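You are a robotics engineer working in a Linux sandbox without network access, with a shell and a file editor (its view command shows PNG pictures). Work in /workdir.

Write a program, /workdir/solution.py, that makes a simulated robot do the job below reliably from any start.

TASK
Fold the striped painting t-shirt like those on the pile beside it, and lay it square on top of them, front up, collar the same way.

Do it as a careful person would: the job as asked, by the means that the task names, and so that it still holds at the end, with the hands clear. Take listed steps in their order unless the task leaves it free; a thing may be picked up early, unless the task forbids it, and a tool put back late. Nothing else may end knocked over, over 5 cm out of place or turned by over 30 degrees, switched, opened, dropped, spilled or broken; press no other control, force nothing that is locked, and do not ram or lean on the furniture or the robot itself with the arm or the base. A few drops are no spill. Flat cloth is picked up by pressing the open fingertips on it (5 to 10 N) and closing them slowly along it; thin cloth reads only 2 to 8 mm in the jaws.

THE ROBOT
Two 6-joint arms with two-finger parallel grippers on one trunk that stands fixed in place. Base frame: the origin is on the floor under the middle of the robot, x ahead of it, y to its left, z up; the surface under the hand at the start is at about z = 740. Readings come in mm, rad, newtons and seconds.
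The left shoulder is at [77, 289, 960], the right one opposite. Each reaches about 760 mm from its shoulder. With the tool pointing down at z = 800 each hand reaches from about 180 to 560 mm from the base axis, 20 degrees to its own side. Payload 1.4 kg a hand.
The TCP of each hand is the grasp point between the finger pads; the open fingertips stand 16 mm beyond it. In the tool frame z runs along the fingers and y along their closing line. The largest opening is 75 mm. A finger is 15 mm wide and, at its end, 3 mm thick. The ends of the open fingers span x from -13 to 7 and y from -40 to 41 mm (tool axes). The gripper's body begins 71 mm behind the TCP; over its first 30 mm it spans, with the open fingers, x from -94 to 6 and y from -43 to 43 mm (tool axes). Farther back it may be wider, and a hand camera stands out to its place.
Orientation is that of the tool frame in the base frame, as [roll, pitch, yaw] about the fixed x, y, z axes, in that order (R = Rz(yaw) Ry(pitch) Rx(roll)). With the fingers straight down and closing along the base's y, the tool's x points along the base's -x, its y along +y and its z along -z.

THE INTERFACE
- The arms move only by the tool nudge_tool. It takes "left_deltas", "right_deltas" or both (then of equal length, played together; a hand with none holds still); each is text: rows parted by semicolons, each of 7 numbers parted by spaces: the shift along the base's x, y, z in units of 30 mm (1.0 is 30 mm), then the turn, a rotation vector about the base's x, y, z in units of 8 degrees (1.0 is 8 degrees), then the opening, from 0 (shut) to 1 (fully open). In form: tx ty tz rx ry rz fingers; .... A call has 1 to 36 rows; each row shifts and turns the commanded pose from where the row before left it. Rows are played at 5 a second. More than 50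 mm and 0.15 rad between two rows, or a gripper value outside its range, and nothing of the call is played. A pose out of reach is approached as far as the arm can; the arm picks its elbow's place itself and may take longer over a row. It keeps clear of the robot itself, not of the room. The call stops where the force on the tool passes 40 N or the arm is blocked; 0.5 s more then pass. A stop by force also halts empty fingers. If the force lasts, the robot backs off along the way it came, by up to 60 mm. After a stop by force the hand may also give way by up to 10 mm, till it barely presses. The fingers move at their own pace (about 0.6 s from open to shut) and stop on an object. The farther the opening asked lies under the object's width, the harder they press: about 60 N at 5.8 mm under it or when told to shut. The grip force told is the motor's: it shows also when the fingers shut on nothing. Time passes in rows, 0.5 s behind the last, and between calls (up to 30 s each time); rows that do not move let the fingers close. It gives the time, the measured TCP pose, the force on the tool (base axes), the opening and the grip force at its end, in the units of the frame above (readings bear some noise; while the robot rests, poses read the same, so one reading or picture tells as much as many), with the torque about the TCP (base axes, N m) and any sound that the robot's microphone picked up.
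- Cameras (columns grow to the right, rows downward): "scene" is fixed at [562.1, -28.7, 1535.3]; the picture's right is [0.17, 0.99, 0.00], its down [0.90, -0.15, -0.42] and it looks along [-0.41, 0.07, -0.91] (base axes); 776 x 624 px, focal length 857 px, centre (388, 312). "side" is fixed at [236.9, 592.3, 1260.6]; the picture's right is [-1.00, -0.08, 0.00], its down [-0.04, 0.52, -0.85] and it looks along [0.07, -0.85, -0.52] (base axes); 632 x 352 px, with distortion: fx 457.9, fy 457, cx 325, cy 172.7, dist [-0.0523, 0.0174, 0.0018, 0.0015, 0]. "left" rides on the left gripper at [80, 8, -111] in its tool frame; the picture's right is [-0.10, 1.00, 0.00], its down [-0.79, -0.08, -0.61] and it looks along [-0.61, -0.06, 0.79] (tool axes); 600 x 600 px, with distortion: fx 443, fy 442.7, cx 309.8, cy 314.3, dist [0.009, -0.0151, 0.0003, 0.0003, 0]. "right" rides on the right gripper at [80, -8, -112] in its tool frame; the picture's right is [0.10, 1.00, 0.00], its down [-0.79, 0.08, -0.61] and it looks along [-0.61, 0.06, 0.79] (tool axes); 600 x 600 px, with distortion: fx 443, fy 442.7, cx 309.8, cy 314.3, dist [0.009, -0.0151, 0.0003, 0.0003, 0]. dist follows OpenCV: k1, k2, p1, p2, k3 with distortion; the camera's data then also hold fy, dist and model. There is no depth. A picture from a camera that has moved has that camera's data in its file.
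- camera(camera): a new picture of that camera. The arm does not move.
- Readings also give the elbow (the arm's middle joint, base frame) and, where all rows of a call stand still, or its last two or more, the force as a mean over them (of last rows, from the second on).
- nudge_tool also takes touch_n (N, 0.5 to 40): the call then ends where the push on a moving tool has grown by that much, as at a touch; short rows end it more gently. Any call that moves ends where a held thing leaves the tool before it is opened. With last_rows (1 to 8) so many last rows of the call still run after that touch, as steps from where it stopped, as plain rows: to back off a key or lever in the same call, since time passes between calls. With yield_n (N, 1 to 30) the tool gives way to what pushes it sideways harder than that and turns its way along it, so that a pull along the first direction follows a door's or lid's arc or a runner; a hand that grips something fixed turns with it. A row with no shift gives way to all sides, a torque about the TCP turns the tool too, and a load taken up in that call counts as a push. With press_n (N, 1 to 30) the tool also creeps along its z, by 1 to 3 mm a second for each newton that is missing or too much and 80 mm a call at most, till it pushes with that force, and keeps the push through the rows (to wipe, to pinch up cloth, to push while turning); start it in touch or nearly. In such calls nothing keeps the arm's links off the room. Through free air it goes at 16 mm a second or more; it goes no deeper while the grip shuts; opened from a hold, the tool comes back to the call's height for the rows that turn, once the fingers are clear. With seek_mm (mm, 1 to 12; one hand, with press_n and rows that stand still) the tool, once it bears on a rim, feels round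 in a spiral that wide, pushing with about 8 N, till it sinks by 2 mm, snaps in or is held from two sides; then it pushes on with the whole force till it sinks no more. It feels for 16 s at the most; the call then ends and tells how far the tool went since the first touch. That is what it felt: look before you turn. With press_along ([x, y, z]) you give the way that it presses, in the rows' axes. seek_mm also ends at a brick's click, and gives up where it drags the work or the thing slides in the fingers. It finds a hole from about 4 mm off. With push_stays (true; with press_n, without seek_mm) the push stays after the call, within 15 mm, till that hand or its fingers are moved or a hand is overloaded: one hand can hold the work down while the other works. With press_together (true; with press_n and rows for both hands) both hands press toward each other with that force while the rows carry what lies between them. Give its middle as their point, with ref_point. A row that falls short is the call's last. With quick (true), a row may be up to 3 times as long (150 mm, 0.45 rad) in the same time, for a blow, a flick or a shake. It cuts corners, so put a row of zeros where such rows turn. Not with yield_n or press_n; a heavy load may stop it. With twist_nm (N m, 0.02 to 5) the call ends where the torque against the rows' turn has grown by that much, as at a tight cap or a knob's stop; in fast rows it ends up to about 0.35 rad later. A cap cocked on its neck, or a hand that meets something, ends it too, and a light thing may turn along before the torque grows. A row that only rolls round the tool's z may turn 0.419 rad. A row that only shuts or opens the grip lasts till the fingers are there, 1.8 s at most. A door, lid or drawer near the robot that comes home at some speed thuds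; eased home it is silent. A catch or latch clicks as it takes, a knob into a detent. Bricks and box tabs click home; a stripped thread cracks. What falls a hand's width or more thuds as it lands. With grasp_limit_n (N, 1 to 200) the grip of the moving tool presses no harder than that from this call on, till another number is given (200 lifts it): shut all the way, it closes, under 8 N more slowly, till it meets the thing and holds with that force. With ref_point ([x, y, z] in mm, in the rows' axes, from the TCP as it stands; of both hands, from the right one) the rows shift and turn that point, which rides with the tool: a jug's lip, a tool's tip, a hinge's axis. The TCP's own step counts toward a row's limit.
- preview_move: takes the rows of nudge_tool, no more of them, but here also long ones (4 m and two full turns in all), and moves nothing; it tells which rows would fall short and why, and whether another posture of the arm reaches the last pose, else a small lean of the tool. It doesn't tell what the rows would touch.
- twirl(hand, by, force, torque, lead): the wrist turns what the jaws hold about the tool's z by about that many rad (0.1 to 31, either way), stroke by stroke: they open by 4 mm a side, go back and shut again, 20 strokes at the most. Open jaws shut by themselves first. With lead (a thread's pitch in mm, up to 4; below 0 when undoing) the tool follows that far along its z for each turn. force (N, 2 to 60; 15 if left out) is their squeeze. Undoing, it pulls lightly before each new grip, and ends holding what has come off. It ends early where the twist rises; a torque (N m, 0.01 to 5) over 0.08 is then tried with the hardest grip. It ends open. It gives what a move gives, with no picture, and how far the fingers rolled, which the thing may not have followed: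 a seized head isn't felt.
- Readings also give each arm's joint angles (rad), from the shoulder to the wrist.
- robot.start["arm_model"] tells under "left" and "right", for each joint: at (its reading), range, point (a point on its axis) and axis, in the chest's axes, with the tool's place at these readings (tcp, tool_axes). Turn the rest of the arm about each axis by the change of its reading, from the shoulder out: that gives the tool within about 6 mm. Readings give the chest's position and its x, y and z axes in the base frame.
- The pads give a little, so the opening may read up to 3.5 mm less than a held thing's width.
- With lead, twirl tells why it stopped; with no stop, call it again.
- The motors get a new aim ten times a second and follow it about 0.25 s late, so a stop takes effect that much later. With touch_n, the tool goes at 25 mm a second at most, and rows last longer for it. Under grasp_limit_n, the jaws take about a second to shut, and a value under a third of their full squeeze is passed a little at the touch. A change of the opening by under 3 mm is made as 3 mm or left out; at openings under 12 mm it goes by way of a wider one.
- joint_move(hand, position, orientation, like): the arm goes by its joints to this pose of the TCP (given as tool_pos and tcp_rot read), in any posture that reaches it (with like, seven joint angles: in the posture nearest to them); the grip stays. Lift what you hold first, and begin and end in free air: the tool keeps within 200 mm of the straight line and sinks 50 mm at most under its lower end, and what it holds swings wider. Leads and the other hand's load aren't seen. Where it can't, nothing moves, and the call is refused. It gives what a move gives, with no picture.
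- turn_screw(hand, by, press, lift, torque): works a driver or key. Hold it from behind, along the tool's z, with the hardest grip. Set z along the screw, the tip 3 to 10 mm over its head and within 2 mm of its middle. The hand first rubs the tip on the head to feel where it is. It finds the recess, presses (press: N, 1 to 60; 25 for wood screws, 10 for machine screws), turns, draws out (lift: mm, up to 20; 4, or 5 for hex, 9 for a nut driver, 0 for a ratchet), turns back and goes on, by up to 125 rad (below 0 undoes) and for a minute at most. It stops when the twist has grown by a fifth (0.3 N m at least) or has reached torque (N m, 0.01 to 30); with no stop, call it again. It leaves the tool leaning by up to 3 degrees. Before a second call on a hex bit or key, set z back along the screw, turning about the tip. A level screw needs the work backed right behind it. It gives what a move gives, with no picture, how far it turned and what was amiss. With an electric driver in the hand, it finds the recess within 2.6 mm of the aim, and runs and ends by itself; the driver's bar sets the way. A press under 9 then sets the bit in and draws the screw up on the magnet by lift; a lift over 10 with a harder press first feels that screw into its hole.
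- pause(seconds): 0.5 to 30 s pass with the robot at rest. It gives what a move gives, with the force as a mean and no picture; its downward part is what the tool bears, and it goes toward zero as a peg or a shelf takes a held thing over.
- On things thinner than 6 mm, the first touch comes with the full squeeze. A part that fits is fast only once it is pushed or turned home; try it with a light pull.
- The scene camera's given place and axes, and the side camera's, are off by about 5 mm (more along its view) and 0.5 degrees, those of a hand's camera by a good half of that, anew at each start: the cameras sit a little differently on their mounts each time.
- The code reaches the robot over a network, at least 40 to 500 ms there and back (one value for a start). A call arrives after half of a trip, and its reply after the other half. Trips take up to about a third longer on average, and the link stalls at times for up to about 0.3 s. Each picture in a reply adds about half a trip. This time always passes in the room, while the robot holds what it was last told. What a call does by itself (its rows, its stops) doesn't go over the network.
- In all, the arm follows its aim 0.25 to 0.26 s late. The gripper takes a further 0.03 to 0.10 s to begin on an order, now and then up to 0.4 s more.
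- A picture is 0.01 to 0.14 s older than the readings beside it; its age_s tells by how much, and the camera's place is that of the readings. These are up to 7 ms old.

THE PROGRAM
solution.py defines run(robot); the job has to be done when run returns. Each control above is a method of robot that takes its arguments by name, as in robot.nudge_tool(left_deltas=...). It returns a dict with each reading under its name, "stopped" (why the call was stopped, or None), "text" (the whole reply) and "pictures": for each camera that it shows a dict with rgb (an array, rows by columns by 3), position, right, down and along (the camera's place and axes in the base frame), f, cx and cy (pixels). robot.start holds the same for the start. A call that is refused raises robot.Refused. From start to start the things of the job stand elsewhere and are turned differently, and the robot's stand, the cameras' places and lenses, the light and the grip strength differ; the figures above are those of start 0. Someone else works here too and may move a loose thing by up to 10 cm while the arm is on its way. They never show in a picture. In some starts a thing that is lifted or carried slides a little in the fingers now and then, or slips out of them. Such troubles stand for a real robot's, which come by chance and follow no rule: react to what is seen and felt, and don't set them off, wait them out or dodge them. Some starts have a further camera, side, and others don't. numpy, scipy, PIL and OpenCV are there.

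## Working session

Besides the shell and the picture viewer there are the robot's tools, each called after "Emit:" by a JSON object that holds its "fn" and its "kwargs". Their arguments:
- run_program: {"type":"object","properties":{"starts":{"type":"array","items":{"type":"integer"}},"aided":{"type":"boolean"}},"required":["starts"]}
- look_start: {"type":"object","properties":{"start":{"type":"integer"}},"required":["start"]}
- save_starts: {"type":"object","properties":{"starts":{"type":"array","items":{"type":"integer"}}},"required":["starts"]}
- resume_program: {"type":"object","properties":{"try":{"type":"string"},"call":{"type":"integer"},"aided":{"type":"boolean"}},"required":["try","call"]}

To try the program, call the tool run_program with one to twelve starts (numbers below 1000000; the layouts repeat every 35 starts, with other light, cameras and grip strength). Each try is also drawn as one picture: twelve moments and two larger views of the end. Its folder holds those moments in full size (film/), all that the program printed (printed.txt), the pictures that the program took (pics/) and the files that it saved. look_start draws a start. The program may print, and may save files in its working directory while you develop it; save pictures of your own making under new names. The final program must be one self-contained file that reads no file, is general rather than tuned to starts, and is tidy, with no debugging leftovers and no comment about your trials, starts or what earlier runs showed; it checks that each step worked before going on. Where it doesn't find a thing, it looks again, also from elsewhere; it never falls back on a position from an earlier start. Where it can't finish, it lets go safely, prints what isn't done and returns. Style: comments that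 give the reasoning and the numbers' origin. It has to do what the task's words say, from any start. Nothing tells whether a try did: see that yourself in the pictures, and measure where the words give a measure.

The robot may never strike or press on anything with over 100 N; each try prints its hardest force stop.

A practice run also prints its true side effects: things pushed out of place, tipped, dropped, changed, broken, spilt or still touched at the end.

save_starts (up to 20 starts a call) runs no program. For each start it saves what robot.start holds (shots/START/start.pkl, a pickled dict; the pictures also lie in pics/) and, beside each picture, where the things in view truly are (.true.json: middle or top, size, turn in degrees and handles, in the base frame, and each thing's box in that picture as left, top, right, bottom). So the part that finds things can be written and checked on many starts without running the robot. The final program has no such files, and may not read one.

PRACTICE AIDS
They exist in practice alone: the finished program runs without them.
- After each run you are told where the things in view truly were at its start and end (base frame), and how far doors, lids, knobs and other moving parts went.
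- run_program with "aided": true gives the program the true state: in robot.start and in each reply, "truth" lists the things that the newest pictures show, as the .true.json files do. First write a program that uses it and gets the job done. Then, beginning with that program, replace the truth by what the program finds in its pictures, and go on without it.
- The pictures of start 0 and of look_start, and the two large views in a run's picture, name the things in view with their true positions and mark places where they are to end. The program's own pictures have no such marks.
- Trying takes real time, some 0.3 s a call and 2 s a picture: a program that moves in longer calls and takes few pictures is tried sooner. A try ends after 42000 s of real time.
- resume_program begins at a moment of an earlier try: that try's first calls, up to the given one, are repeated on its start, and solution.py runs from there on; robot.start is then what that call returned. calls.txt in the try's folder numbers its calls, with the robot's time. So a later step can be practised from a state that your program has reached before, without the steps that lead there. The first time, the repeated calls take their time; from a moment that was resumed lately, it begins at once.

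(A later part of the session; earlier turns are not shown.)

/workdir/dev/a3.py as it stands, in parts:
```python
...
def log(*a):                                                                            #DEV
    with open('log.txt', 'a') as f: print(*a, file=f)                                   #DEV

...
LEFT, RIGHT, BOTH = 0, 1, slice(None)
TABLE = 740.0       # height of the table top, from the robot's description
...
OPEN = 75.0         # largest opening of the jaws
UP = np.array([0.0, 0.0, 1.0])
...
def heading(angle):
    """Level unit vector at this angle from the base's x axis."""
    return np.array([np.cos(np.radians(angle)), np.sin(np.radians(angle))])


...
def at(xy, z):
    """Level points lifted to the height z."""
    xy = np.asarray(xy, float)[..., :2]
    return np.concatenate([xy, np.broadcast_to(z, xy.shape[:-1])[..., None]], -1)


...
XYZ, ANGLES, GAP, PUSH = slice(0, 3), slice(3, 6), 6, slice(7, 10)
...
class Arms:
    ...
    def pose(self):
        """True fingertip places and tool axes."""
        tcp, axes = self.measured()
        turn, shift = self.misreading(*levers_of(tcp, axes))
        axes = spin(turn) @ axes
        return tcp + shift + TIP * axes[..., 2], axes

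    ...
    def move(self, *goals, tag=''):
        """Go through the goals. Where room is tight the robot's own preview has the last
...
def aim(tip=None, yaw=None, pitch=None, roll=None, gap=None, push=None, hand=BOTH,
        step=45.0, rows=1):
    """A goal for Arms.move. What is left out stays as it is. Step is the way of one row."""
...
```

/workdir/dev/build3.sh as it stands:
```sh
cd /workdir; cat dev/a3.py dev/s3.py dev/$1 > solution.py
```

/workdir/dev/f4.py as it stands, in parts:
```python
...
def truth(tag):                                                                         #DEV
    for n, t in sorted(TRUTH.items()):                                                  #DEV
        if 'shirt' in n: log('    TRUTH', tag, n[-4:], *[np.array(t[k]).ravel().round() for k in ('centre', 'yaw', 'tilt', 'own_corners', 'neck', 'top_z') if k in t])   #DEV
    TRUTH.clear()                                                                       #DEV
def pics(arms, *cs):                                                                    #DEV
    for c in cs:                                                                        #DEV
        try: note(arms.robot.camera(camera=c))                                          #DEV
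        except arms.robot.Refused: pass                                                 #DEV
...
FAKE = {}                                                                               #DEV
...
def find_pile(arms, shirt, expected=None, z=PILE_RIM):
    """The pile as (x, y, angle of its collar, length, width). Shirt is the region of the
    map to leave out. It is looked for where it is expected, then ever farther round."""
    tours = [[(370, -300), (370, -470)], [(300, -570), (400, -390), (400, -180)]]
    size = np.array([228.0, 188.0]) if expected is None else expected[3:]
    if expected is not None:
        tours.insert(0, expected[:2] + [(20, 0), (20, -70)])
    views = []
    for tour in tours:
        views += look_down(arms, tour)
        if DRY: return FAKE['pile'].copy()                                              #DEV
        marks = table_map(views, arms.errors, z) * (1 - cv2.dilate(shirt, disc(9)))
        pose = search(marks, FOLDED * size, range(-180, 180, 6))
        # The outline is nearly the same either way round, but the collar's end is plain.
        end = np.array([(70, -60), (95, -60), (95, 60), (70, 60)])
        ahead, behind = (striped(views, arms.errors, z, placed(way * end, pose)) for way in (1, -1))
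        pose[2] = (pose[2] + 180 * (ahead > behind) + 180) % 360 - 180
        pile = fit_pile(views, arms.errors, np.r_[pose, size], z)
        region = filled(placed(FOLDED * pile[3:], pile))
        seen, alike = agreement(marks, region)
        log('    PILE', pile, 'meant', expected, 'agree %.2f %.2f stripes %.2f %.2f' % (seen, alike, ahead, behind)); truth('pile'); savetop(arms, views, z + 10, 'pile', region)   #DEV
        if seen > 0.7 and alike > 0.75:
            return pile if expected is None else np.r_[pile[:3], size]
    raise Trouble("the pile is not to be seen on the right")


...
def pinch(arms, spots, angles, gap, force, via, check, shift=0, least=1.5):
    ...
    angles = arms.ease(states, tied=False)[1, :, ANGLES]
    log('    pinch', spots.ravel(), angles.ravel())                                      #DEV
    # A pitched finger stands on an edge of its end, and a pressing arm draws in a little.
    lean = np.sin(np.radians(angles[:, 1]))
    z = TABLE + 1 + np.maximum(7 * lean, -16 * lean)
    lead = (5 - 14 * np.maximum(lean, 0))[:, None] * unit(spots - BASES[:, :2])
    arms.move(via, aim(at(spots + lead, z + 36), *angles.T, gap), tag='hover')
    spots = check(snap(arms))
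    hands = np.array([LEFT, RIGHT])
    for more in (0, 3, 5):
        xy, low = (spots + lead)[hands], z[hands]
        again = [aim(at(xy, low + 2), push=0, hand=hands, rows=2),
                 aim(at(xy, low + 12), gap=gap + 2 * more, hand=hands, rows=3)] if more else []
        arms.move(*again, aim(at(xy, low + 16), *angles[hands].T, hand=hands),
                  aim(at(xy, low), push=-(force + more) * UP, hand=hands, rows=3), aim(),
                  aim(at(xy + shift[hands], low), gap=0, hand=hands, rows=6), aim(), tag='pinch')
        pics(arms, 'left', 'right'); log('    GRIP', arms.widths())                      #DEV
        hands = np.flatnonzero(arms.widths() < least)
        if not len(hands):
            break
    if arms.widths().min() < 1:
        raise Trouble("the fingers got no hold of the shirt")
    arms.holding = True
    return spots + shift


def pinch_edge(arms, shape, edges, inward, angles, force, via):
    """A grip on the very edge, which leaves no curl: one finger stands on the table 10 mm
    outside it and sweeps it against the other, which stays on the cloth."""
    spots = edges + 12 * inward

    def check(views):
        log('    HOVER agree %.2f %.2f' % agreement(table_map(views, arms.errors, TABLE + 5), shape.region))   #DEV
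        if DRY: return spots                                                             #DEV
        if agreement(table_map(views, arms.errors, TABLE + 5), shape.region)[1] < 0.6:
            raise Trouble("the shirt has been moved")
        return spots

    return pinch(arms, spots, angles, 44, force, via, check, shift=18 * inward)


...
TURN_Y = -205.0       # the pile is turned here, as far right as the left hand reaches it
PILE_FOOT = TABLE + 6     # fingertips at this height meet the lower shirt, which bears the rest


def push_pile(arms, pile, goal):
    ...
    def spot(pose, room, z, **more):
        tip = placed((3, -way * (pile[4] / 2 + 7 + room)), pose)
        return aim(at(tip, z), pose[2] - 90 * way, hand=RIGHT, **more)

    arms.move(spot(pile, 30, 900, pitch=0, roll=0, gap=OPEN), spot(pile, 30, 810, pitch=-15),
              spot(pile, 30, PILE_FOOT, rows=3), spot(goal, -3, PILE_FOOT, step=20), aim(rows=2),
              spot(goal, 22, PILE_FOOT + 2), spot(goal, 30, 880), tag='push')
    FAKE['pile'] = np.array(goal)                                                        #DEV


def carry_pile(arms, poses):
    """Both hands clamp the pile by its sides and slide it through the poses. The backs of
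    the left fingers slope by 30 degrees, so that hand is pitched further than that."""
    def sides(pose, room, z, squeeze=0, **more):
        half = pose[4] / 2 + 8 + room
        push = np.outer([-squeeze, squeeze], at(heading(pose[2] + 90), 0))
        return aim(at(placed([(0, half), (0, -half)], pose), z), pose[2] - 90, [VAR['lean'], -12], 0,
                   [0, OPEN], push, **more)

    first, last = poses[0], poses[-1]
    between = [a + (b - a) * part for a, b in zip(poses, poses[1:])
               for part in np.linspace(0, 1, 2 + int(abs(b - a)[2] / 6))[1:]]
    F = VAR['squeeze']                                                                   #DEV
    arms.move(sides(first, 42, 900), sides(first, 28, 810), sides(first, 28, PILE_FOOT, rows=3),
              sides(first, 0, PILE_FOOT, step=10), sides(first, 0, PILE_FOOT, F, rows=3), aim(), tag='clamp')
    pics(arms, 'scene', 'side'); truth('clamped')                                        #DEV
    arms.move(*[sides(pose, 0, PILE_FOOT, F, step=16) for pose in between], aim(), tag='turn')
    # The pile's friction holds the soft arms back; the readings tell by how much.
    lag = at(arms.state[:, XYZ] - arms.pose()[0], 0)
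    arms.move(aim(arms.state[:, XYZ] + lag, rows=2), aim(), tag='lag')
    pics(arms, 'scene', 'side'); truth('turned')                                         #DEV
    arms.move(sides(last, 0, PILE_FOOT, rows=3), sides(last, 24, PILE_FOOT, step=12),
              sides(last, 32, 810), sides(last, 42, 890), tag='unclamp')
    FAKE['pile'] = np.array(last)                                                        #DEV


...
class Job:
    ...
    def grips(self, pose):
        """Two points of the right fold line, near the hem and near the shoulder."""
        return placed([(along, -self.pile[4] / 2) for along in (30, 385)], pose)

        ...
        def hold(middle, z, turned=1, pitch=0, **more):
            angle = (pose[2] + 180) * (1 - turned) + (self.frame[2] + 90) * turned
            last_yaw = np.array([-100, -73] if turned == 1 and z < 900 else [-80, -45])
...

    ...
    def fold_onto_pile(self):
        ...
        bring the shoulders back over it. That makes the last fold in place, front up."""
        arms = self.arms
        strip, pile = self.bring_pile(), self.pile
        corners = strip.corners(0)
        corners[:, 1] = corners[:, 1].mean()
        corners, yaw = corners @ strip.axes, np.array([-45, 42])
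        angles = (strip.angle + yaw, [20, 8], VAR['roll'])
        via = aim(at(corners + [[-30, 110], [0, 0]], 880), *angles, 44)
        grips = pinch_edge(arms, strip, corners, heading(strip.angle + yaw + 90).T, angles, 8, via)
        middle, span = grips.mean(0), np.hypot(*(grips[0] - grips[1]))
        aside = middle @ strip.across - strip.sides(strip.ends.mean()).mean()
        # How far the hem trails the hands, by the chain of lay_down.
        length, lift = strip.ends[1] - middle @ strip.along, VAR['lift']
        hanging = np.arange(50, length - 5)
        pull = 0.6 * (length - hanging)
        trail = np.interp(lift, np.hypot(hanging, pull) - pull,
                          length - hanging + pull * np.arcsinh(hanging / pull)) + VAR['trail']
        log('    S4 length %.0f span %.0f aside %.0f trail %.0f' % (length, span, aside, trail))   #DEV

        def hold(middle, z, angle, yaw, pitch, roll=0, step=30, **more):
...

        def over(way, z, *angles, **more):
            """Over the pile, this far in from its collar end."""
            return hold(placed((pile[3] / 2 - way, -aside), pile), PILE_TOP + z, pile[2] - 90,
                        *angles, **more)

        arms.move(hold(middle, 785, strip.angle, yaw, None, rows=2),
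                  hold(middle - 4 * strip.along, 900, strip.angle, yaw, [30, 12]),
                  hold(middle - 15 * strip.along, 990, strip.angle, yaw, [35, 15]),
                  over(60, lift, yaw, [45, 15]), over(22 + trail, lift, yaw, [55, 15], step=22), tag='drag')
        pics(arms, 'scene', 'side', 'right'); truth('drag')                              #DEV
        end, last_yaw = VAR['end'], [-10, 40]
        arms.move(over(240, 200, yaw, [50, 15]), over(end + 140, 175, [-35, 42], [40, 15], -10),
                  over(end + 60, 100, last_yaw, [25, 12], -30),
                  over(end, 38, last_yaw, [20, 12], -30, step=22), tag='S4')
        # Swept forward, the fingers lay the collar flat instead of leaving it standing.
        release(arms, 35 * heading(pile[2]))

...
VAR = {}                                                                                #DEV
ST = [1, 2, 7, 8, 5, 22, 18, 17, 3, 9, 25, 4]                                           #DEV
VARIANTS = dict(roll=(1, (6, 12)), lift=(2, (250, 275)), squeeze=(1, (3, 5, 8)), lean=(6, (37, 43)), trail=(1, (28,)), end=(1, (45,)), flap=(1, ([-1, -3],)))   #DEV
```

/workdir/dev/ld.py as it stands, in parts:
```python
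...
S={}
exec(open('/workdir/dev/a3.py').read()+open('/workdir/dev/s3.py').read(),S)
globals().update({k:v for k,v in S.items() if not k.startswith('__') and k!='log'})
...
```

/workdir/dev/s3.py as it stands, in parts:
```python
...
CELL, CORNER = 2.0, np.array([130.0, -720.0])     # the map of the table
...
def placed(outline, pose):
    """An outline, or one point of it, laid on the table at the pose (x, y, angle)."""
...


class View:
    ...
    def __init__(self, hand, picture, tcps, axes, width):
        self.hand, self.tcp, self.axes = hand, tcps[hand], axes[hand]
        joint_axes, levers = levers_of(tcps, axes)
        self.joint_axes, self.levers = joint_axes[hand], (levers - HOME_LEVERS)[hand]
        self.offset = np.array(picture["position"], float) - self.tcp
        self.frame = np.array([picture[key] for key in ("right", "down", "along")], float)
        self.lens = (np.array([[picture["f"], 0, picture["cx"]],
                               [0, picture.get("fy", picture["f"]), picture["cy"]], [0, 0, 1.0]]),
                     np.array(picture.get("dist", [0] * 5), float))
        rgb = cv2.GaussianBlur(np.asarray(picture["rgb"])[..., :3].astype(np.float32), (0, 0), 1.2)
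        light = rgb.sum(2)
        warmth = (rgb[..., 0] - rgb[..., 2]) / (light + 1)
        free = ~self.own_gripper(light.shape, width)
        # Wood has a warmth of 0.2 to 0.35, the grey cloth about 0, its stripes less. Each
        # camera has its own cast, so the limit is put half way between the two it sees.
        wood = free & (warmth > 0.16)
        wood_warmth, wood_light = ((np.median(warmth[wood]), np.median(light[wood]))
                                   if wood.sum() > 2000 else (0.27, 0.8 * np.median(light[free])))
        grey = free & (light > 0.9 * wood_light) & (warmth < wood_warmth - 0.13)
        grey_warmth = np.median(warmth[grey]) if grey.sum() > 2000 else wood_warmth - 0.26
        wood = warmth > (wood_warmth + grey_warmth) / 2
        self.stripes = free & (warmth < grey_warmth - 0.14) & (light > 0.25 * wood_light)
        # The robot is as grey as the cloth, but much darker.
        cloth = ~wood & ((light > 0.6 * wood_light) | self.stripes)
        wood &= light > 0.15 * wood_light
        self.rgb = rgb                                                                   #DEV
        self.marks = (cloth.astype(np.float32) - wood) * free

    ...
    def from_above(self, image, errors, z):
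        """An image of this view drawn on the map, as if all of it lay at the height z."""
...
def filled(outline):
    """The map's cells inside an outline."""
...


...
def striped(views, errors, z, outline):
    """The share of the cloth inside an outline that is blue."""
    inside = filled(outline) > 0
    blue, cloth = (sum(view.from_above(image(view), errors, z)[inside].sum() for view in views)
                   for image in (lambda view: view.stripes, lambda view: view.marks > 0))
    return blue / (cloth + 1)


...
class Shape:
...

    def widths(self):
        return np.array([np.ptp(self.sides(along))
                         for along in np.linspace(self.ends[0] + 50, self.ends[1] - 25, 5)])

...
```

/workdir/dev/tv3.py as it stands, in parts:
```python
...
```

View /tmp/a.png

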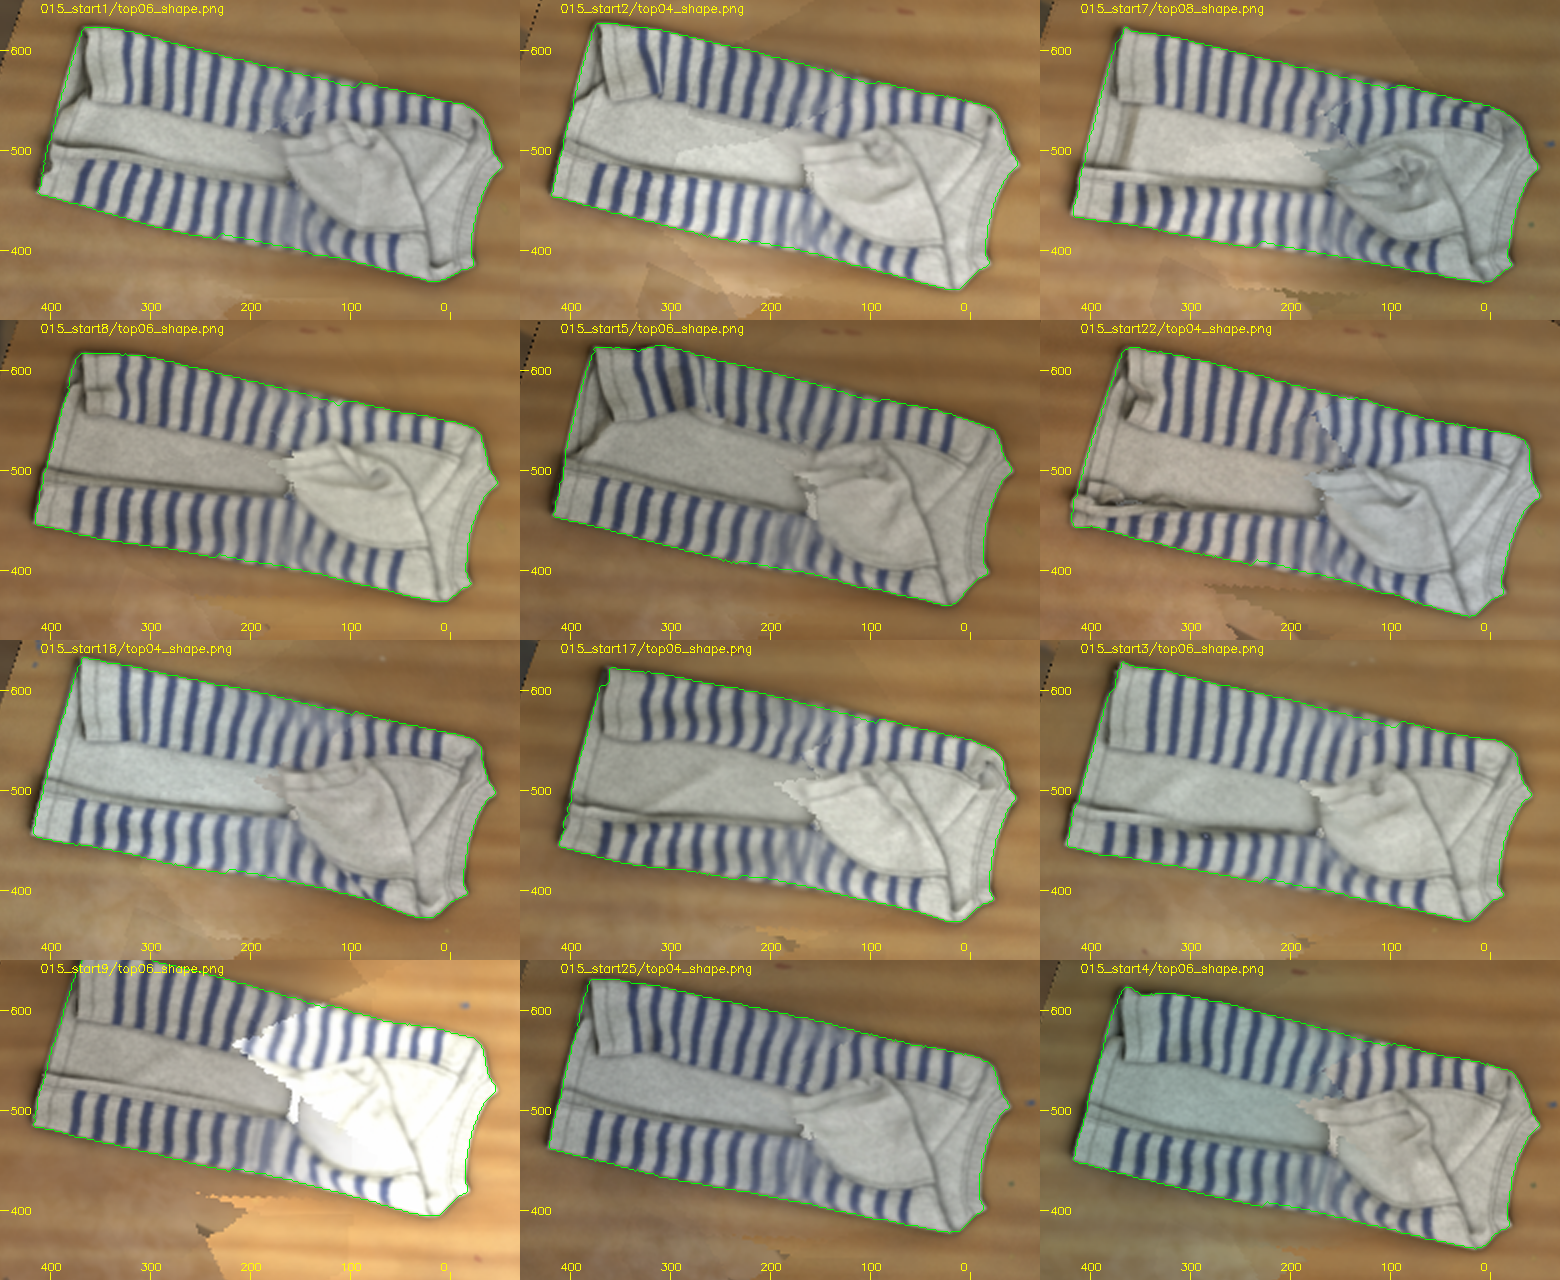

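```bash
cd /workdir
cp dev/s3.py dev/s3_015.py; cp dev/a3.py dev/a3_015.py; cp dev/f4.py dev/f5.py
python3 - <<'E'
import re
def sub(f,a,b,n=1):
    t=open(f).read(); assert t.count(a)>=1,(f,a); open(f,'w').write(t.replace(a,b) if n==0 else t.replace(a,b,n))
s='dev/s3.py'
sub(s,'''        self.stripes = free & (warmth < grey_warmth - 0.14) & (light > 0.25 * wood_light)
        # The robot is as grey as the cloth, but much darker.
        cloth = ~wood & ((light > 0.6 * wood_light) | self.stripes)
''','''        self.blueness = grey_warmth - warmth
        # The robot is as grey as the cloth but much darker; the stripes are dark but blue.
        cloth = ~wood & (light > np.where(self.blueness > 0.14, 0.25, 0.6) * wood_light)
''')
sub(s,'''    """The share of the cloth inside an outline that is blue."""
    inside = filled(outline) > 0
    blue, cloth = (sum(view.from_above(image(view), errors, z)[inside].sum() for view in views)
                   for image in (lambda view: view.stripes, lambda view: view.marks > 0))
    return blue / (cloth + 1)
''','''    """How blue the cloth inside an outline is, on average."""
    inside, blue, cloth = filled(outline) > 0, 0, 1
    for view in views:
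        blue += view.from_above(view.blueness * (view.marks > 0), errors, z)[inside].sum()
        cloth += view.from_above(view.marks > 0, errors, z)[inside].sum()
    return blue / cloth
''')
sub(s,'''    def widths(self):
        return np.array([np.ptp(self.sides(along))''','''    def edge(self, near, inward):
        """Where a line that runs inward through a point near the outline meets the cloth."""
        line = near + np.arange(-12, 40)[:, None] * inward
        rows, columns = np.int32(np.round((line - CORNER) / CELL)).T
        return line[self.region[rows, columns].argmax()]

    def widths(self):
        return np.array([np.ptp(self.sides(along))''')
f='dev/f5.py'
sub(f,'''        # The outline is nearly the same either way round, but the collar's end is plain.
        end = np.array([(70, -60), (95, -60), (95, 60), (70, 60)])
        ahead, behind = (striped(views, arms.errors, z, placed(way * end, pose)) for way in (1, -1))
        pose[2] = (pose[2] + 180 * (ahead > behind) + 180) % 360 - 180
''','''        # The outline is nearly the same either way round, but the collar's end is plain.
        end = np.array([(70, -60), (95, -60), (95, 60), (70, 60)])
        ahead, behind = (striped(views, arms.errors, z, placed(way * end, pose)) for way in (1, -1))
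        wrong = ahead > behind if expected is None else heading(pose[2] - expected[2])[0] < 0
        pose[2] = (pose[2] + 180 * wrong + 180) % 360 - 180
''')
sub(f,"'agree %.2f %.2f stripes %.2f %.2f'","'agree %.2f %.2f stripes %.3f %.3f'")
sub(f,"seen > 0.7 and alike > 0.75","seen > 0.55 and alike > 0.75")
sub(f,'''    hands = np.array([LEFT, RIGHT])
    for more in (0, 3, 5):
        xy, low = (spots + lead)[hands], z[hands]
        again = [aim(at(xy, low + 2), push=0, hand=hands, rows=2),
                 aim(at(xy, low + 12), gap=gap + 2 * more, hand=hands, rows=3)] if more else []
        arms.move(*again, aim(at(xy, low + 16), *angles[hands].T, hand=hands),
                  aim(at(xy, low), push=-(force + more) * UP, hand=hands, rows=3), aim(),
                  aim(at(xy + shift[hands], low), gap=0, hand=hands, rows=6), aim(), tag='pinch')
        pics(arms, 'left', 'right'); log('    GRIP', arms.widths())                      #DEV
''','''    hands, ends = np.array([LEFT, RIGHT]), spots + shift
    for more in (0, 2, 4):
        xy, low = (spots + lead)[hands], z[hands]
        again = [aim(at(xy, low + 2), push=0, hand=hands, rows=2),
                 aim(at(xy, low + 12), gap=gap + 3 * more, hand=hands, rows=3)] if more else []
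        # The push is asked for only after a slow touch: a fast one peaks at over 40 N.
        arms.move(*again, aim(at(xy, low + 12), *angles[hands].T, hand=hands),
                  aim(at(xy, low), push=-UP, hand=hands, rows=3),
                  aim(push=-(force + more) * UP, hand=hands, rows=4), aim(),
                  aim(at((ends + lead)[hands], low), gap=0, hand=hands, rows=6), aim(), tag='pinch')
        pics(arms, 'left', 'right'); log('    GRIP', arms.widths(), 'lag', (spots + shift - arms.pose()[0][:, :2]).ravel())   #DEV
        # Friction may have held a hand back from where it was to close.
        ends = ends + 1.3 * np.clip(spots + shift - arms.pose()[0][:, :2], -15, 15)
''')
sub(f,'''def pinch_edge(arms, shape, edges, inward, angles, force, via):
    """A grip on the very edge, which leaves no curl: one finger stands on the table 10 mm
    outside it and sweeps it against the other, which stays on the cloth."""
    spots = edges + 12 * inward
''','''def pinch_edge(arms, shape, near, inward, angles, force, via, depth=12):
    """A grip on the very edge, which leaves no curl: one finger stands on the table 10 mm
    outside it and sweeps it against the other, which stays on the cloth."""
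    inward = inward + np.zeros((2, 2))
    spots = np.array([shape.edge(*line) for line in zip(near, inward)]) + depth * inward
    log('    edge moved', ((spots - near) * inward).sum(1) - depth)                       #DEV
''')
sub(f,'''PILE_FOOT = TABLE + 6     # fingertips at this height meet the lower shirt, which bears the rest
''','''# The fingertips push on the lower shirt, which bears the rest: at half its height, and
# 11 mm inside its outline, since the rounded edge gives no hold.
PILE_FOOT, PILE_INSET = TABLE + 11, 11.0
''')
sub(f,'''        tip = placed((3, -way * (pile[4] / 2 + 7 + room)), pose)
        return aim(at(tip, z), pose[2] - 90 * way, hand=RIGHT, **more)

    arms.move(spot(pile, 30, 900, pitch=0, roll=0, gap=OPEN), spot(pile, 30, 810, pitch=-15),
              spot(pile, 30, PILE_FOOT, rows=3), spot(goal, -3, PILE_FOOT, step=20), aim(rows=2),
              spot(goal, 22, PILE_FOOT + 2), spot(goal, 30, 880), tag='push')
''','''        tip = placed((3, -way * (pile[4] / 2 - PILE_INSET + 7 + room)), pose)
        return aim(at(tip, z), pose[2] - 90 * way, hand=RIGHT, **more)

    arms.move(spot(pile, 45, 900, pitch=0, roll=0, gap=OPEN), spot(pile, 40, 810, pitch=-15),
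              spot(pile, 40, PILE_FOOT + 1, rows=3), spot(goal, 0, PILE_FOOT + 1, step=20), aim(rows=2),
              spot(goal, 35, PILE_FOOT + 2, step=20), spot(goal, 45, 880), tag='push')
''')
t=open(f).read(); a=t.index('def carry_pile'); b=t.index("    FAKE['pile'] = np.array(last)")
t=t[:a]+'''def carry_pile(arms, poses):
    """Both hands clamp the pile by its sides and slide it through the poses. The left wrist
    cannot turn the upright side of its fingers to the pile. Their other sides slope by 30
    degrees, so that hand leans further than that, for its tips to lead."""
    def sides(pose, room, z, squeeze=0, **more):
        left, right = pose[4] / 2 - PILE_INSET + room + np.array([VAR['face'][3], 7])
        push = np.outer([-squeeze, squeeze], at(heading(pose[2] + 90), 0))
        return aim(at(placed([(0, left), (0, -right)], pose), z + np.array([VAR['face'][4], 0])), pose[2] + np.array([VAR['face'][0], -90]),
                   [VAR['face'][1], -12], [VAR['face'][2], 0], [0, OPEN], push, **more)

    first, last = poses[0], poses[-1]
    between = [a + (b - a) * part for a, b in zip(poses, poses[1:])
               for part in np.linspace(0, 1, 2 + int(abs(b - a)[2] / 6))[1:]]
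    F = VAR['squeeze']                                                                   #DEV
    arms.move(sides(first, 52, 900), sides(first, 38, 810), sides(first, 38, PILE_FOOT, rows=3),
              sides(first, 0, PILE_FOOT, step=10), sides(first, 0, PILE_FOOT, F, rows=3), aim(), tag='clamp')
    pics(arms, 'scene', 'side'); truth('clamped')                                        #DEV
    arms.move(*[sides(pose, 0, PILE_FOOT, F, step=14) for pose in between], aim(), tag='turn')
    # The pile's friction holds the soft arms back; the readings tell by how much.
    lag = at(arms.state[:, XYZ] - arms.pose()[0], 0)
    arms.move(aim(arms.state[:, XYZ] + lag, rows=2), aim(), tag='lag')
    pics(arms, 'scene', 'side'); truth('turned')                                         #DEV
    arms.move(sides(last, 0, PILE_FOOT, rows=3), sides(last, 34, PILE_FOOT, step=12),
              sides(last, 42, 810), sides(last, 52, 890), tag='unclamp')
'''+t[b:]
open(f,'w').write(t)
sub(f,"heading(strip.angle + yaw + 90).T, angles, 8, via)","heading(strip.angle + yaw + 90).T, angles, 8, via, VAR['depth'])")
sub(f,'''        middle, span = grips.mean(0), np.hypot(*(grips[0] - grips[1]))
        aside''','''        middle, span = grips.mean(0), np.hypot(*(grips[0] - grips[1])) + VAR['wider']
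        aside''')
sub(f,'''        def over(way, z, *angles, **more):
            """Over the pile, this far in from its collar end."""
            return hold(placed((pile[3] / 2 - way, -aside), pile)''','''        def over(way, z, *angles, left=0, **more):
            """Over the pile, this far in from its collar end."""
            return hold(placed((pile[3] / 2 - way, left - aside), pile)''')
sub(f,'''over(end + 60, 100, last_yaw, [25, 12], -30),
                  over(end, 38, last_yaw, [20, 12], -30, step=22)''','''over(end + 60, 100, last_yaw, [25, 12], -30, left=4),
                  over(end, 38, last_yaw, [20, 12], -30, left=5, step=22)''')
t=open(f).read(); a=t.index('VARIANTS = dict')
t=t[:a]+"""VARIANTS = dict(roll=(1, (3, 6)), depth=(2, (7, 12)), lift=(1, (255,)), squeeze=(1, (4, 7, 5.5)), face=(4, ((-172, 0, 42, 3, -1), (-172, 0, 48, 3, -1), (-90, 43, 0, 10, -3))), wider=(6, (4, 14)), trail=(1, (28,)), end=(1, (45,)), flap=(1, ([-1, -3],)))   #DEV
"""
open(f,'w').write(t)
E
bash dev/build3.sh f5.py; cat dev/dry3.py | head -60
```

```text
"""Kinematic dry run of solution.py (v3): no cloth, perfect arms."""
import sys,os,pickle,json,glob,time,numpy as np
sys.path.insert(0,'/workdir/dev'); from tv3 import truth
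from scipy.spatial.transform import Rotation as Rot
PY={}
for sid in map(int,sys.argv[1].split(',')):
    os.makedirs(f'/tmp/dry/start{sid}',exist_ok=True); os.chdir(f'/tmp/dry/start{sid}')
    if os.path.exists('log.txt'): os.remove('log.txt')
    tp,pile=truth(sid)
    ns={'DRY':True,'TRUE':tp,'PILE0':pile['centre'] if pile else [380,-475]}; exec(open('/workdir/solution.py').read(),ns); ns['savetop']=lambda *a,**k:None
    class R:
        Refused=KeyError
        def __init__(s): s.start=pickle.load(open(f'/workdir/shots/{sid%35}/start.pkl','rb')); s.r=dict(s.start)
        def nudge_tool(s,**k):
            for h in ('left','right'):
                if h+'_deltas' not in k: continue
                p=np.array(s.r[h+'_tool_pos']);Q=Rot.from_euler('xyz',s.r[h+'_tcp_rot']); rows=k[h+'_deltas'].split(';')
                for row in rows:
                    x=np.array(row.split(),float); p=p+30*x[:3];Q=Rot.from_rotvec(np.radians(8*x[3:6]))*Q
                    assert np.linalg.norm(x[:3])*30<=50 and np.linalg.norm(np.radians(8*x[3:6]))<=.15 and 0<=x[6]<=1
                s.r[h+'_tool_pos']=p;s.r[h+'_tcp_rot']=Q.as_euler('xyz');s.r[h+'_width']=max(4,75*x[6])
            s.r['time_s']+=0.2*len(rows)+0.8; s.r['text']=''; s.r['stopped']=None; return dict(s.r)
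        def preview_move(s,**k): return {'text':''}
        def camera(s,camera): s.r['time_s']+=.3; return {'pictures':s.start['pictures']}
    t=time.process_time(); r=R(); ns['run'](r); print(sid,'time',round(r.r['time_s']),'cpu',round(time.process_time()-t,1)); sys.stdout.flush(); os.system("grep -E '%s' log.txt | head -60"%(sys.argv[2] if len(sys.argv)>2 else '!!|FAILED'))
```

```bash
cd /workdir; python3 dev/dry3.py 1,5,3 'clamp|turn|!!|FAILED' 2>&1 | grep -v "rows [0-9]* t=" | cut -c1-190 | grep -v "unclamp" | head -50
```

```text
numpy/_core/fromnumeric.py:3860: RuntimeWarning: Mean of empty slice.
  return _methods._mean(a, axis=axis, dtype=dtype,
numpy/_core/_methods.py:144: RuntimeWarning: invalid value encountered in divide
  ret = ret.dtype.type(ret / rcount)
1 time 216 cpu 6.9
.. clamp slack/stand/table/gap [ 8. 61. 46. 93.] rows [8, 26, 28, 35] of 37 end [ 329. -120.  750. -171.    0.   42.  332. -294.  751.  -89.  -12.    0.]
.. turn slack/stand/table/gap [ 8. 20. 43. 15.] rows [22, 15, 18, 18] of 24 end [ 335. -157.  750.  -95.    0.   43.  506. -196.  751.  -13.   -5.    0.]
.. clamp slack/stand/table/gap [ 7. 12. 48. 15.] rows [13, 19, 22, 13] of 28 end [ 335. -157.  750.  -95.    2.   39.  506. -196.  751.  -14.   -5.    0.]
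.. turn slack/stand/table/gap [ 8. 26. 46. 19.] rows [1, 7, 6, 0] of 27 end [ 329. -120.  750. -171.    0.   42.  332. -294.  751.  -89.  -12.    0.]
5 time 239 cpu 7.6
.. clamp slack/stand/table/gap [ 8. 60. 37. 85.] rows [8, 26, 28, 35] of 37 end [ 329. -120.  750. -171.    0.   48.  332. -294.  751.  -89.  -12.    0.]
.. turn slack/stand/table/gap [ 7. 12. 37. 16.] rows [23, 14, 18, 18] of 24 end [ 335. -157.  750.  -95.    0.   48.  506. -196.  751.  -14.   -5.    0.]
.. clamp slack/stand/table/gap [ 6. 12. 39. 15.] rows [24, 19, 27, 14] of 28 end [ 335. -157.  750.  -95.    0.   47.  506. -196.  751.  -13.   -5.    0.]
.. turn slack/stand/table/gap [ 8. 15. 37. 20.] rows [1, 7, 4, 0] of 27 end [ 329. -120.  750. -171.    0.   48.  332. -294.  751.  -89.  -12.    0.]
3 time 236 cpu 7.9
.. clamp slack/stand/table/gap [  8. 172.  23.  68.] rows [9, 26, 28, 35] of 37 end [ 378. -113.  748.  -89.   43.    0.  382. -294.  751.  -89.  -12.    0.]
.. turn slack/stand/table/gap [ 8. 12. 18. 15.] rows [17, 12, 12, 12] of 18 end [ 329. -155.  748.  -14.   44.   -1.  506. -196.  751.  -13.   -5.    0.]
.. clamp slack/stand/table/gap [ 6. 11. 14. 22.] rows [9, 19, 19, 27] of 28 end [ 329. -155.  748.  -17.   43.   -1.  506. -196.  751.  -13.   -5.    0.]
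.. turn slack/stand/table/gap [ 8. 22. 23. 28.] rows [1, 1, 7, 0] of 15 end [ 378. -113.  748.  -89.   43.    0.  382. -294.  751.  -89.  -12.    0.]
```

```bash
cd /workdir; python3 - <<'E'
import sys; sys.path.insert(0,'dev')
from tv3 import truth
import numpy as np
for s in range(35):
    tp,p=truth(s); print(s,np.round(tp).astype(int), None if not p else [int(x) for x in p['centre'][:2]], end=' | ')
E
```

```text
0 [216  20   7] [330, -425] | 1 [180 -12   1] [330, -425] | 2 [202  51 -10] [330, -475] | 3 [254 -83   5] None | 4 [244  76   7] [330, -375] | 5 [242 -54  23] [330, -425] | 6 [210  66   1] [330, -325] | 7 [219  52  12] [330, -375] | 8 [226  56   2] [330, -425] | 9 [296 100  -2] [430, -325] | 10 [278  11  -4] [380, -475] | 11 [235  68   3] [330, -375] | 12 [232 126  -6] [330, -375] | 13 [248 -34  13] [330, -425] | 14 [258 110  -9] [380, -375] | 15 [250 -76  21] [330, -475] | 16 [212  48 -10] [330, -475] | 17 [214  58  15] [330, -325] | 18 [274   7 -19] [380, -525] | 19 [258  20 -12] [380, -475] | 20 [236 -23  16] [330, -425] | 21 [180  54   3] [330, -425] | 22 [188  63  -5] [330, -425] | 23 [170  33   2] [330, -425] | 24 [239 -42  16] [330, -425] | 25 [217 163 -11] [330, -375] | 26 [172  86  -1] [330, -375] | 27 [230  10   0] [330, -425] | 28 [190   8   1] [380, -475] | 29 [236  -9  14] [330, -425] | 30 [205 -36   2] [380, -475] | 31 [184 102   0] [330, -375] | 32 [207 -48 -10] [330, -525] | 33 [258  34  -5] [380, -475] | 34 [224  34  11] [330, -375] | 
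```

```bash
cd /workdir; sed -i 's/^ST = \[.*\] /ST = [140, 150, 155, 146, 172, 159, 163, 149, 152, 168, 166, 154] /' dev/f5.py; bash dev/build3.sh f5.py; grep -n "^ST" solution.py; python3 -c "import ast;ast.parse(open('solution.py').read())"
```

```text
68:STIFFNESS = np.array([75, 70, 70, 20, 20, 10.0])  # N m/rad, measured by pressing on the table
76:STAND_FRONT, STAND_TOP = 155.0, 850.0    # edge of the platform that carries the arms
1107:ST = [140, 150, 155, 146, 172, 159, 163, 149, 152, 168, 166, 154]                                           #DEV
```

Emit:
{"fn": "run_program", "kwargs": {"starts": [140,150,155,146,172,159,163,149,152,168,166,154], "aided": true}}

```text
start 140: the program ran to its end; ended at 279 s after 199 calls; force stops 0; side effects: none; picture: runs/016_start140/film.png
truly, at the start (base frame, mm): striped t-shirt middle [445.0, 49.0, 742.0], its own corners (two of the hem, then the upper outer ends) [[195.0, 185.0, 742.0], [236.0, -145.0, 742.0], [590.0, -187.0, 743.0], [528.0, 313.0, 743.0]], the middle of its top edge [646.0, 74.0, 742.0], 100% lying open; folded striped t-shirt middle [330.0, -425.0, 771.0], turned -89.0 degrees; folded striped t-shirt middle [340.0, -421.0, 750.0], turned -91.0 degrees
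truly, at the end (base frame, mm): striped t-shirt middle [341.0, -426.0, 792.0], its own corners (two of the hem, then the upper outer ends) [[431.0, -382.0, 793.0], [432.0, -459.0, 790.0], [380.0, -391.0, 788.0], [353.0, -381.0, 795.0]], the middle of its top edge [453.0, -423.0, 784.0], 31% lying open; folded striped t-shirt middle [342.0, -428.0, 771.0], turned -86.0 degrees; folded striped t-shirt middle [355.0, -424.0, 750.0], turned -91.0 degrees
Not done: the shirt does not lie square on the pile.

start 150: the program ran to its end; ended at 277 s after 232 calls; force stops 0; side effects: none; picture: runs/016_start150/film.png
truly, at the start (base frame, mm): striped t-shirt middle [509.0, -4.0, 742.0], its own corners (two of the hem, then the upper outer ends) [[289.0, 177.0, 742.0], [267.0, -155.0, 742.0], [606.0, -264.0, 743.0], [641.0, 240.0, 743.0]], the middle of its top edge [712.0, -18.0, 742.0], 100% lying open; folded striped t-shirt middle [380.0, -475.0, 771.0], turned -89.0 degrees; folded striped t-shirt middle [390.0, -471.0, 750.0], turned -91.0 degrees
truly, at the end (base frame, mm): striped t-shirt middle [380.0, -473.0, 794.0], its own corners (two of the hem, then the upper outer ends) [[474.0, -436.0, 792.0], [459.0, -506.0, 787.0], [411.0, -437.0, 791.0], [404.0, -392.0, 795.0]], the middle of its top edge [493.0, -472.0, 783.0], 31% lying open; folded striped t-shirt middle [395.0, -472.0, 771.0], turned -91.0 degrees; folded striped t-shirt middle [409.0, -477.0, 750.0], turned -91.0 degrees

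start 155: the program ran to its end; ended at 60 s after 46 calls; force stops 0; side effects: none; picture: runs/016_start155/film.png
truly, at the start (base frame, mm): striped t-shirt middle [466.0, 8.0, 742.0], its own corners (two of the hem, then the upper outer ends) [[189.0, 79.0, 742.0], [310.0, -231.0, 742.0], [664.0, -185.0, 743.0], [481.0, 285.0, 743.0]], the middle of its top edge [655.0, 82.0, 742.0], 100% lying open; folded striped t-shirt middle [330.0, -475.0, 771.0], turned -89.0 degrees; folded striped t-shirt middle [340.0, -471.0, 750.0], turned -91.0 degrees
truly, at the end (base frame, mm): striped t-shirt middle [375.0, 5.0, 742.0], its own corners (two of the hem, then the upper outer ends) [[112.0, 72.0, 717.0], [218.0, -232.0, 742.0], [573.0, -187.0, 742.0], [388.0, 282.0, 743.0]], the middle of its top edge [563.0, 80.0, 742.0], 100% lying open; folded striped t-shirt middle [330.0, -475.0, 771.0], turned -89.0 degrees; folded striped t-shirt middle [340.0, -471.0, 750.0], turned -91.0 degrees
Not done: the shirt is not folded on the pile, as a place is out of reach.

start 146: the program ran to its end; ended at 209 s after 171 calls; force stops 0; side effects: none; picture: runs/016_start146/film.png
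truly, at the start (base frame, mm): striped t-shirt middle [442.0, 68.0, 742.0], its own corners (two of the hem, then the upper outer ends) [[209.0, 232.0, 742.0], [213.0, -101.0, 742.0], [560.0, -183.0, 743.0], [554.0, 322.0, 743.0]], the middle of its top edge [645.0, 71.0, 742.0], 100% lying open; folded striped t-shirt middle [330.0, -325.0, 771.0], turned -89.0 degrees; folded striped t-shirt middle [340.0, -321.0, 750.0], turned -91.0 degrees
truly, at the end (base frame, mm): striped t-shirt middle [343.0, -322.0, 794.0], its own corners (two of the hem, then the upper outer ends) [[435.0, -289.0, 790.0], [429.0, -358.0, 788.0], [372.0, -273.0, 811.0], [358.0, -243.0, 796.0]], the middle of its top edge [455.0, -318.0, 789.0], 29% lying open; folded striped t-shirt middle [342.0, -324.0, 771.0], turned -91.0 degrees; folded striped t-shirt middle [356.0, -329.0, 750.0], turned -92.0 degrees

start 172: the program ran to its end; ended at 271 s after 231 calls; force stops 0; side effects: tee pile was pushed out of place; picture: runs/016_start172/film.png
truly, at the start (base frame, mm): striped t-shirt middle [435.0, -88.0, 742.0], its own corners (two of the hem, then the upper outer ends) [[236.0, 116.0, 742.0], [178.0, -212.0, 742.0], [505.0, -356.0, 743.0], [592.0, 141.0, 743.0]], the middle of its top edge [635.0, -123.0, 742.0], 100% lying open; folded striped t-shirt middle [330.0, -525.0, 771.0], turned -89.0 degrees; folded striped t-shirt middle [340.0, -521.0, 750.0], turned -91.0 degrees
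truly, at the end (base frame, mm): striped t-shirt middle [494.0, -514.0, 793.0], its own corners (two of the hem, then the upper outer ends) [[396.0, -514.0, 792.0], [427.0, -420.0, 789.0], [462.0, -560.0, 801.0], [475.0, -558.0, 790.0]], the middle of its top edge [376.0, -514.0, 787.0], 30% lying open; folded striped t-shirt middle [484.0, -527.0, 771.0], turned 84.0 degrees; folded striped t-shirt middle [460.0, -513.0, 750.0], turned 75.0 degrees
Not done: the pile is not put back, as the pile is not back in its place.

start 159: the program ran to its end; ended at 308 s after 231 calls; force stops 0; side effects: none; picture: runs/016_start159/film.png
truly, at the start (base frame, mm): striped t-shirt middle [485.0, -28.0, 742.0], its own corners (two of the hem, then the upper outer ends) [[293.0, 182.0, 742.0], [224.0, -143.0, 742.0], [545.0, -299.0, 743.0], [649.0, 195.0, 743.0]], the middle of its top edge [684.0, -70.0, 742.0], 100% lying open; folded striped t-shirt middle [380.0, -475.0, 771.0], turned -89.0 degrees; folded striped t-shirt middle [390.0, -471.0, 750.0], turned -91.0 degrees
truly, at the end (base frame, mm): striped t-shirt middle [377.0, -466.0, 793.0], its own corners (two of the hem, then the upper outer ends) [[468.0, -457.0, 792.0], [456.0, -503.0, 787.0], [411.0, -416.0, 797.0], [415.0, -466.0, 787.0]], the middle of its top edge [492.0, -465.0, 783.0], 29% lying open; folded striped t-shirt middle [386.0, -480.0, 771.0], turned -91.0 degrees; folded striped t-shirt middle [373.0, -479.0, 750.0], turned -92.0 degrees

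start 163: the program ran to its end; ended at 434 s after 293 calls; force stops 0; side effects: none; picture: runs/016_start163/film.png
truly, at the start (base frame, mm): striped t-shirt middle [402.0, 40.0, 742.0], its own corners (two of the hem, then the upper outer ends) [[165.0, 199.0, 742.0], [176.0, -133.0, 742.0], [525.0, -208.0, 743.0], [509.0, 296.0, 743.0]], the middle of its top edge [605.0, 47.0, 742.0], 100% lying open; folded striped t-shirt middle [330.0, -425.0, 771.0], turned -89.0 degrees; folded striped t-shirt middle [340.0, -421.0, 750.0], turned -91.0 degrees
truly, at the end (base frame, mm): striped t-shirt middle [321.0, -442.0, 790.0], its own corners (two of the hem, then the upper outer ends) [[415.0, -443.0, 793.0], [382.0, -520.0, 792.0], [355.0, -385.0, 804.0], [334.0, -355.0, 782.0]], the middle of its top edge [437.0, -414.0, 780.0], 30% lying open; folded striped t-shirt middle [321.0, -426.0, 771.0], turned -92.0 degrees; folded striped t-shirt middle [344.0, -430.0, 750.0], turned -92.0 degrees
Not done: the shirt does not lie square on the pile.

start 149: the program ran to its end; ended at 251 s after 187 calls; force stops 0; side effects: none; picture: runs/016_start149/film.png
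truly, at the start (base frame, mm): striped t-shirt middle [528.0, 93.0, 742.0], its own corners (two of the hem, then the upper outer ends) [[302.0, 267.0, 742.0], [291.0, -66.0, 742.0], [635.0, -163.0, 743.0], [651.0, 342.0, 743.0]], the middle of its top edge [731.0, 87.0, 742.0], 100% lying open; folded striped t-shirt middle [430.0, -325.0, 771.0], turned -89.0 degrees; folded striped t-shirt middle [440.0, -320.0, 750.0], turned -91.0 degrees
truly, at the end (base frame, mm): striped t-shirt middle [431.0, -324.0, 792.0], its own corners (two of the hem, then the upper outer ends) [[511.0, -321.0, 792.0], [513.0, -382.0, 789.0], [463.0, -274.0, 802.0], [461.0, -310.0, 790.0]], the middle of its top edge [544.0, -292.0, 785.0], 30% lying open; folded striped t-shirt middle [432.0, -323.0, 771.0], turned -89.0 degrees; folded striped t-shirt middle [447.0, -325.0, 750.0], turned -89.0 degrees

start 152: the program ran to its end; ended at 320 s after 188 calls; force stops 0; side effects: none; picture: runs/016_start152/film.png
truly, at the start (base frame, mm): striped t-shirt middle [462.0, 99.0, 742.0], its own corners (two of the hem, then the upper outer ends) [[251.0, 291.0, 742.0], [213.0, -40.0, 742.0], [548.0, -164.0, 743.0], [605.0, 337.0, 743.0]], the middle of its top edge [664.0, 77.0, 742.0], 100% lying open; folded striped t-shirt middle [330.0, -375.0, 771.0], turned -89.0 degrees; folded striped t-shirt middle [340.0, -371.0, 750.0], turned -91.0 degrees
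truly, at the end (base frame, mm): striped t-shirt middle [335.0, -383.0, 791.0], its own corners (two of the hem, then the upper outer ends) [[426.0, -373.0, 794.0], [405.0, -433.0, 789.0], [381.0, -356.0, 803.0], [360.0, -356.0, 791.0]], the middle of its top edge [450.0, -380.0, 784.0], 32% lying open; folded striped t-shirt middle [341.0, -380.0, 771.0], turned -97.0 degrees; folded striped t-shirt middle [365.0, -376.0, 750.0], turned -91.0 degrees
Not done: the shirt does not lie square on the pile.
Not done: the pile is not put back, as the pile is not back in its place.

start 168: the program ran to its end; ended at 326 s after 200 calls; force stops 0; side effects: none; picture: runs/016_start168/film.png
truly, at the start (base frame, mm): striped t-shirt middle [422.0, 12.0, 742.0], its own corners (two of the hem, then the upper outer ends) [[188.0, 175.0, 742.0], [193.0, -158.0, 742.0], [541.0, -238.0, 743.0], [533.0, 266.0, 743.0]], the middle of its top edge [625.0, 15.0, 742.0], 100% lying open; folded striped t-shirt middle [380.0, -475.0, 771.0], turned -89.0 degrees; folded striped t-shirt middle [390.0, -471.0, 750.0], turned -91.0 degrees
truly, at the end (base frame, mm): striped t-shirt middle [388.0, -474.0, 793.0], its own corners (two of the hem, then the upper outer ends) [[477.0, -453.0, 791.0], [454.0, -523.0, 788.0], [432.0, -435.0, 805.0], [406.0, -399.0, 792.0]], the middle of its top edge [511.0, -459.0, 783.0], 31% lying open; folded striped t-shirt middle [411.0, -474.0, 771.0], turned -91.0 degrees; folded striped t-shirt middle [401.0, -474.0, 750.0], turned -89.0 degrees

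start 166: the program ran to its end; ended at 209 s after 163 calls; force stops 0; side effects: none; picture: runs/016_start166/film.png
truly, at the start (base frame, mm): striped t-shirt middle [403.0, 81.0, 742.0], its own corners (two of the hem, then the upper outer ends) [[175.0, 252.0, 742.0], [169.0, -82.0, 742.0], [514.0, -173.0, 743.0], [518.0, 330.0, 741.0]], the middle of its top edge [606.0, 77.0, 742.0], 100% lying open; folded striped t-shirt middle [330.0, -375.0, 771.0], turned -89.0 degrees; folded striped t-shirt middle [340.0, -371.0, 750.0], turned -91.0 degrees
truly, at the end (base frame, mm): striped t-shirt middle [334.0, -381.0, 792.0], its own corners (two of the hem, then the upper outer ends) [[430.0, -369.0, 795.0], [414.0, -427.0, 787.0], [379.0, -333.0, 802.0], [340.0, -340.0, 790.0]], the middle of its top edge [449.0, -372.0, 782.0], 31% lying open; folded striped t-shirt middle [337.0, -379.0, 771.0], turned -92.0 degrees; folded striped t-shirt middle [355.0, -381.0, 750.0], turned -92.0 degrees

start 154: the program ran to its end; ended at 250 s after 182 calls; force stops 0; side effects: none; picture: runs/016_start154/film.png
truly, at the start (base frame, mm): striped t-shirt middle [487.0, 74.0, 742.0], its own corners (two of the hem, then the upper outer ends) [[284.0, 275.0, 742.0], [232.0, -54.0, 742.0], [561.0, -193.0, 743.0], [638.0, 305.0, 741.0]], the middle of its top edge [687.0, 42.0, 742.0], 100% lying open; folded striped t-shirt middle [380.0, -375.0, 771.0], turned -89.0 degrees; folded striped t-shirt middle [390.0, -371.0, 750.0], turned -91.0 degrees
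truly, at the end (base frame, mm): striped t-shirt middle [393.0, -376.0, 794.0], its own corners (two of the hem, then the upper outer ends) [[484.0, -336.0, 794.0], [470.0, -405.0, 788.0], [443.0, -337.0, 794.0], [404.0, -334.0, 795.0]], the middle of its top edge [506.0, -368.0, 783.0], 30% lying open; folded striped t-shirt middle [396.0, -376.0, 771.0], turned -91.0 degrees; folded striped t-shirt middle [410.0, -377.0, 750.0], turned -91.0 degrees
```

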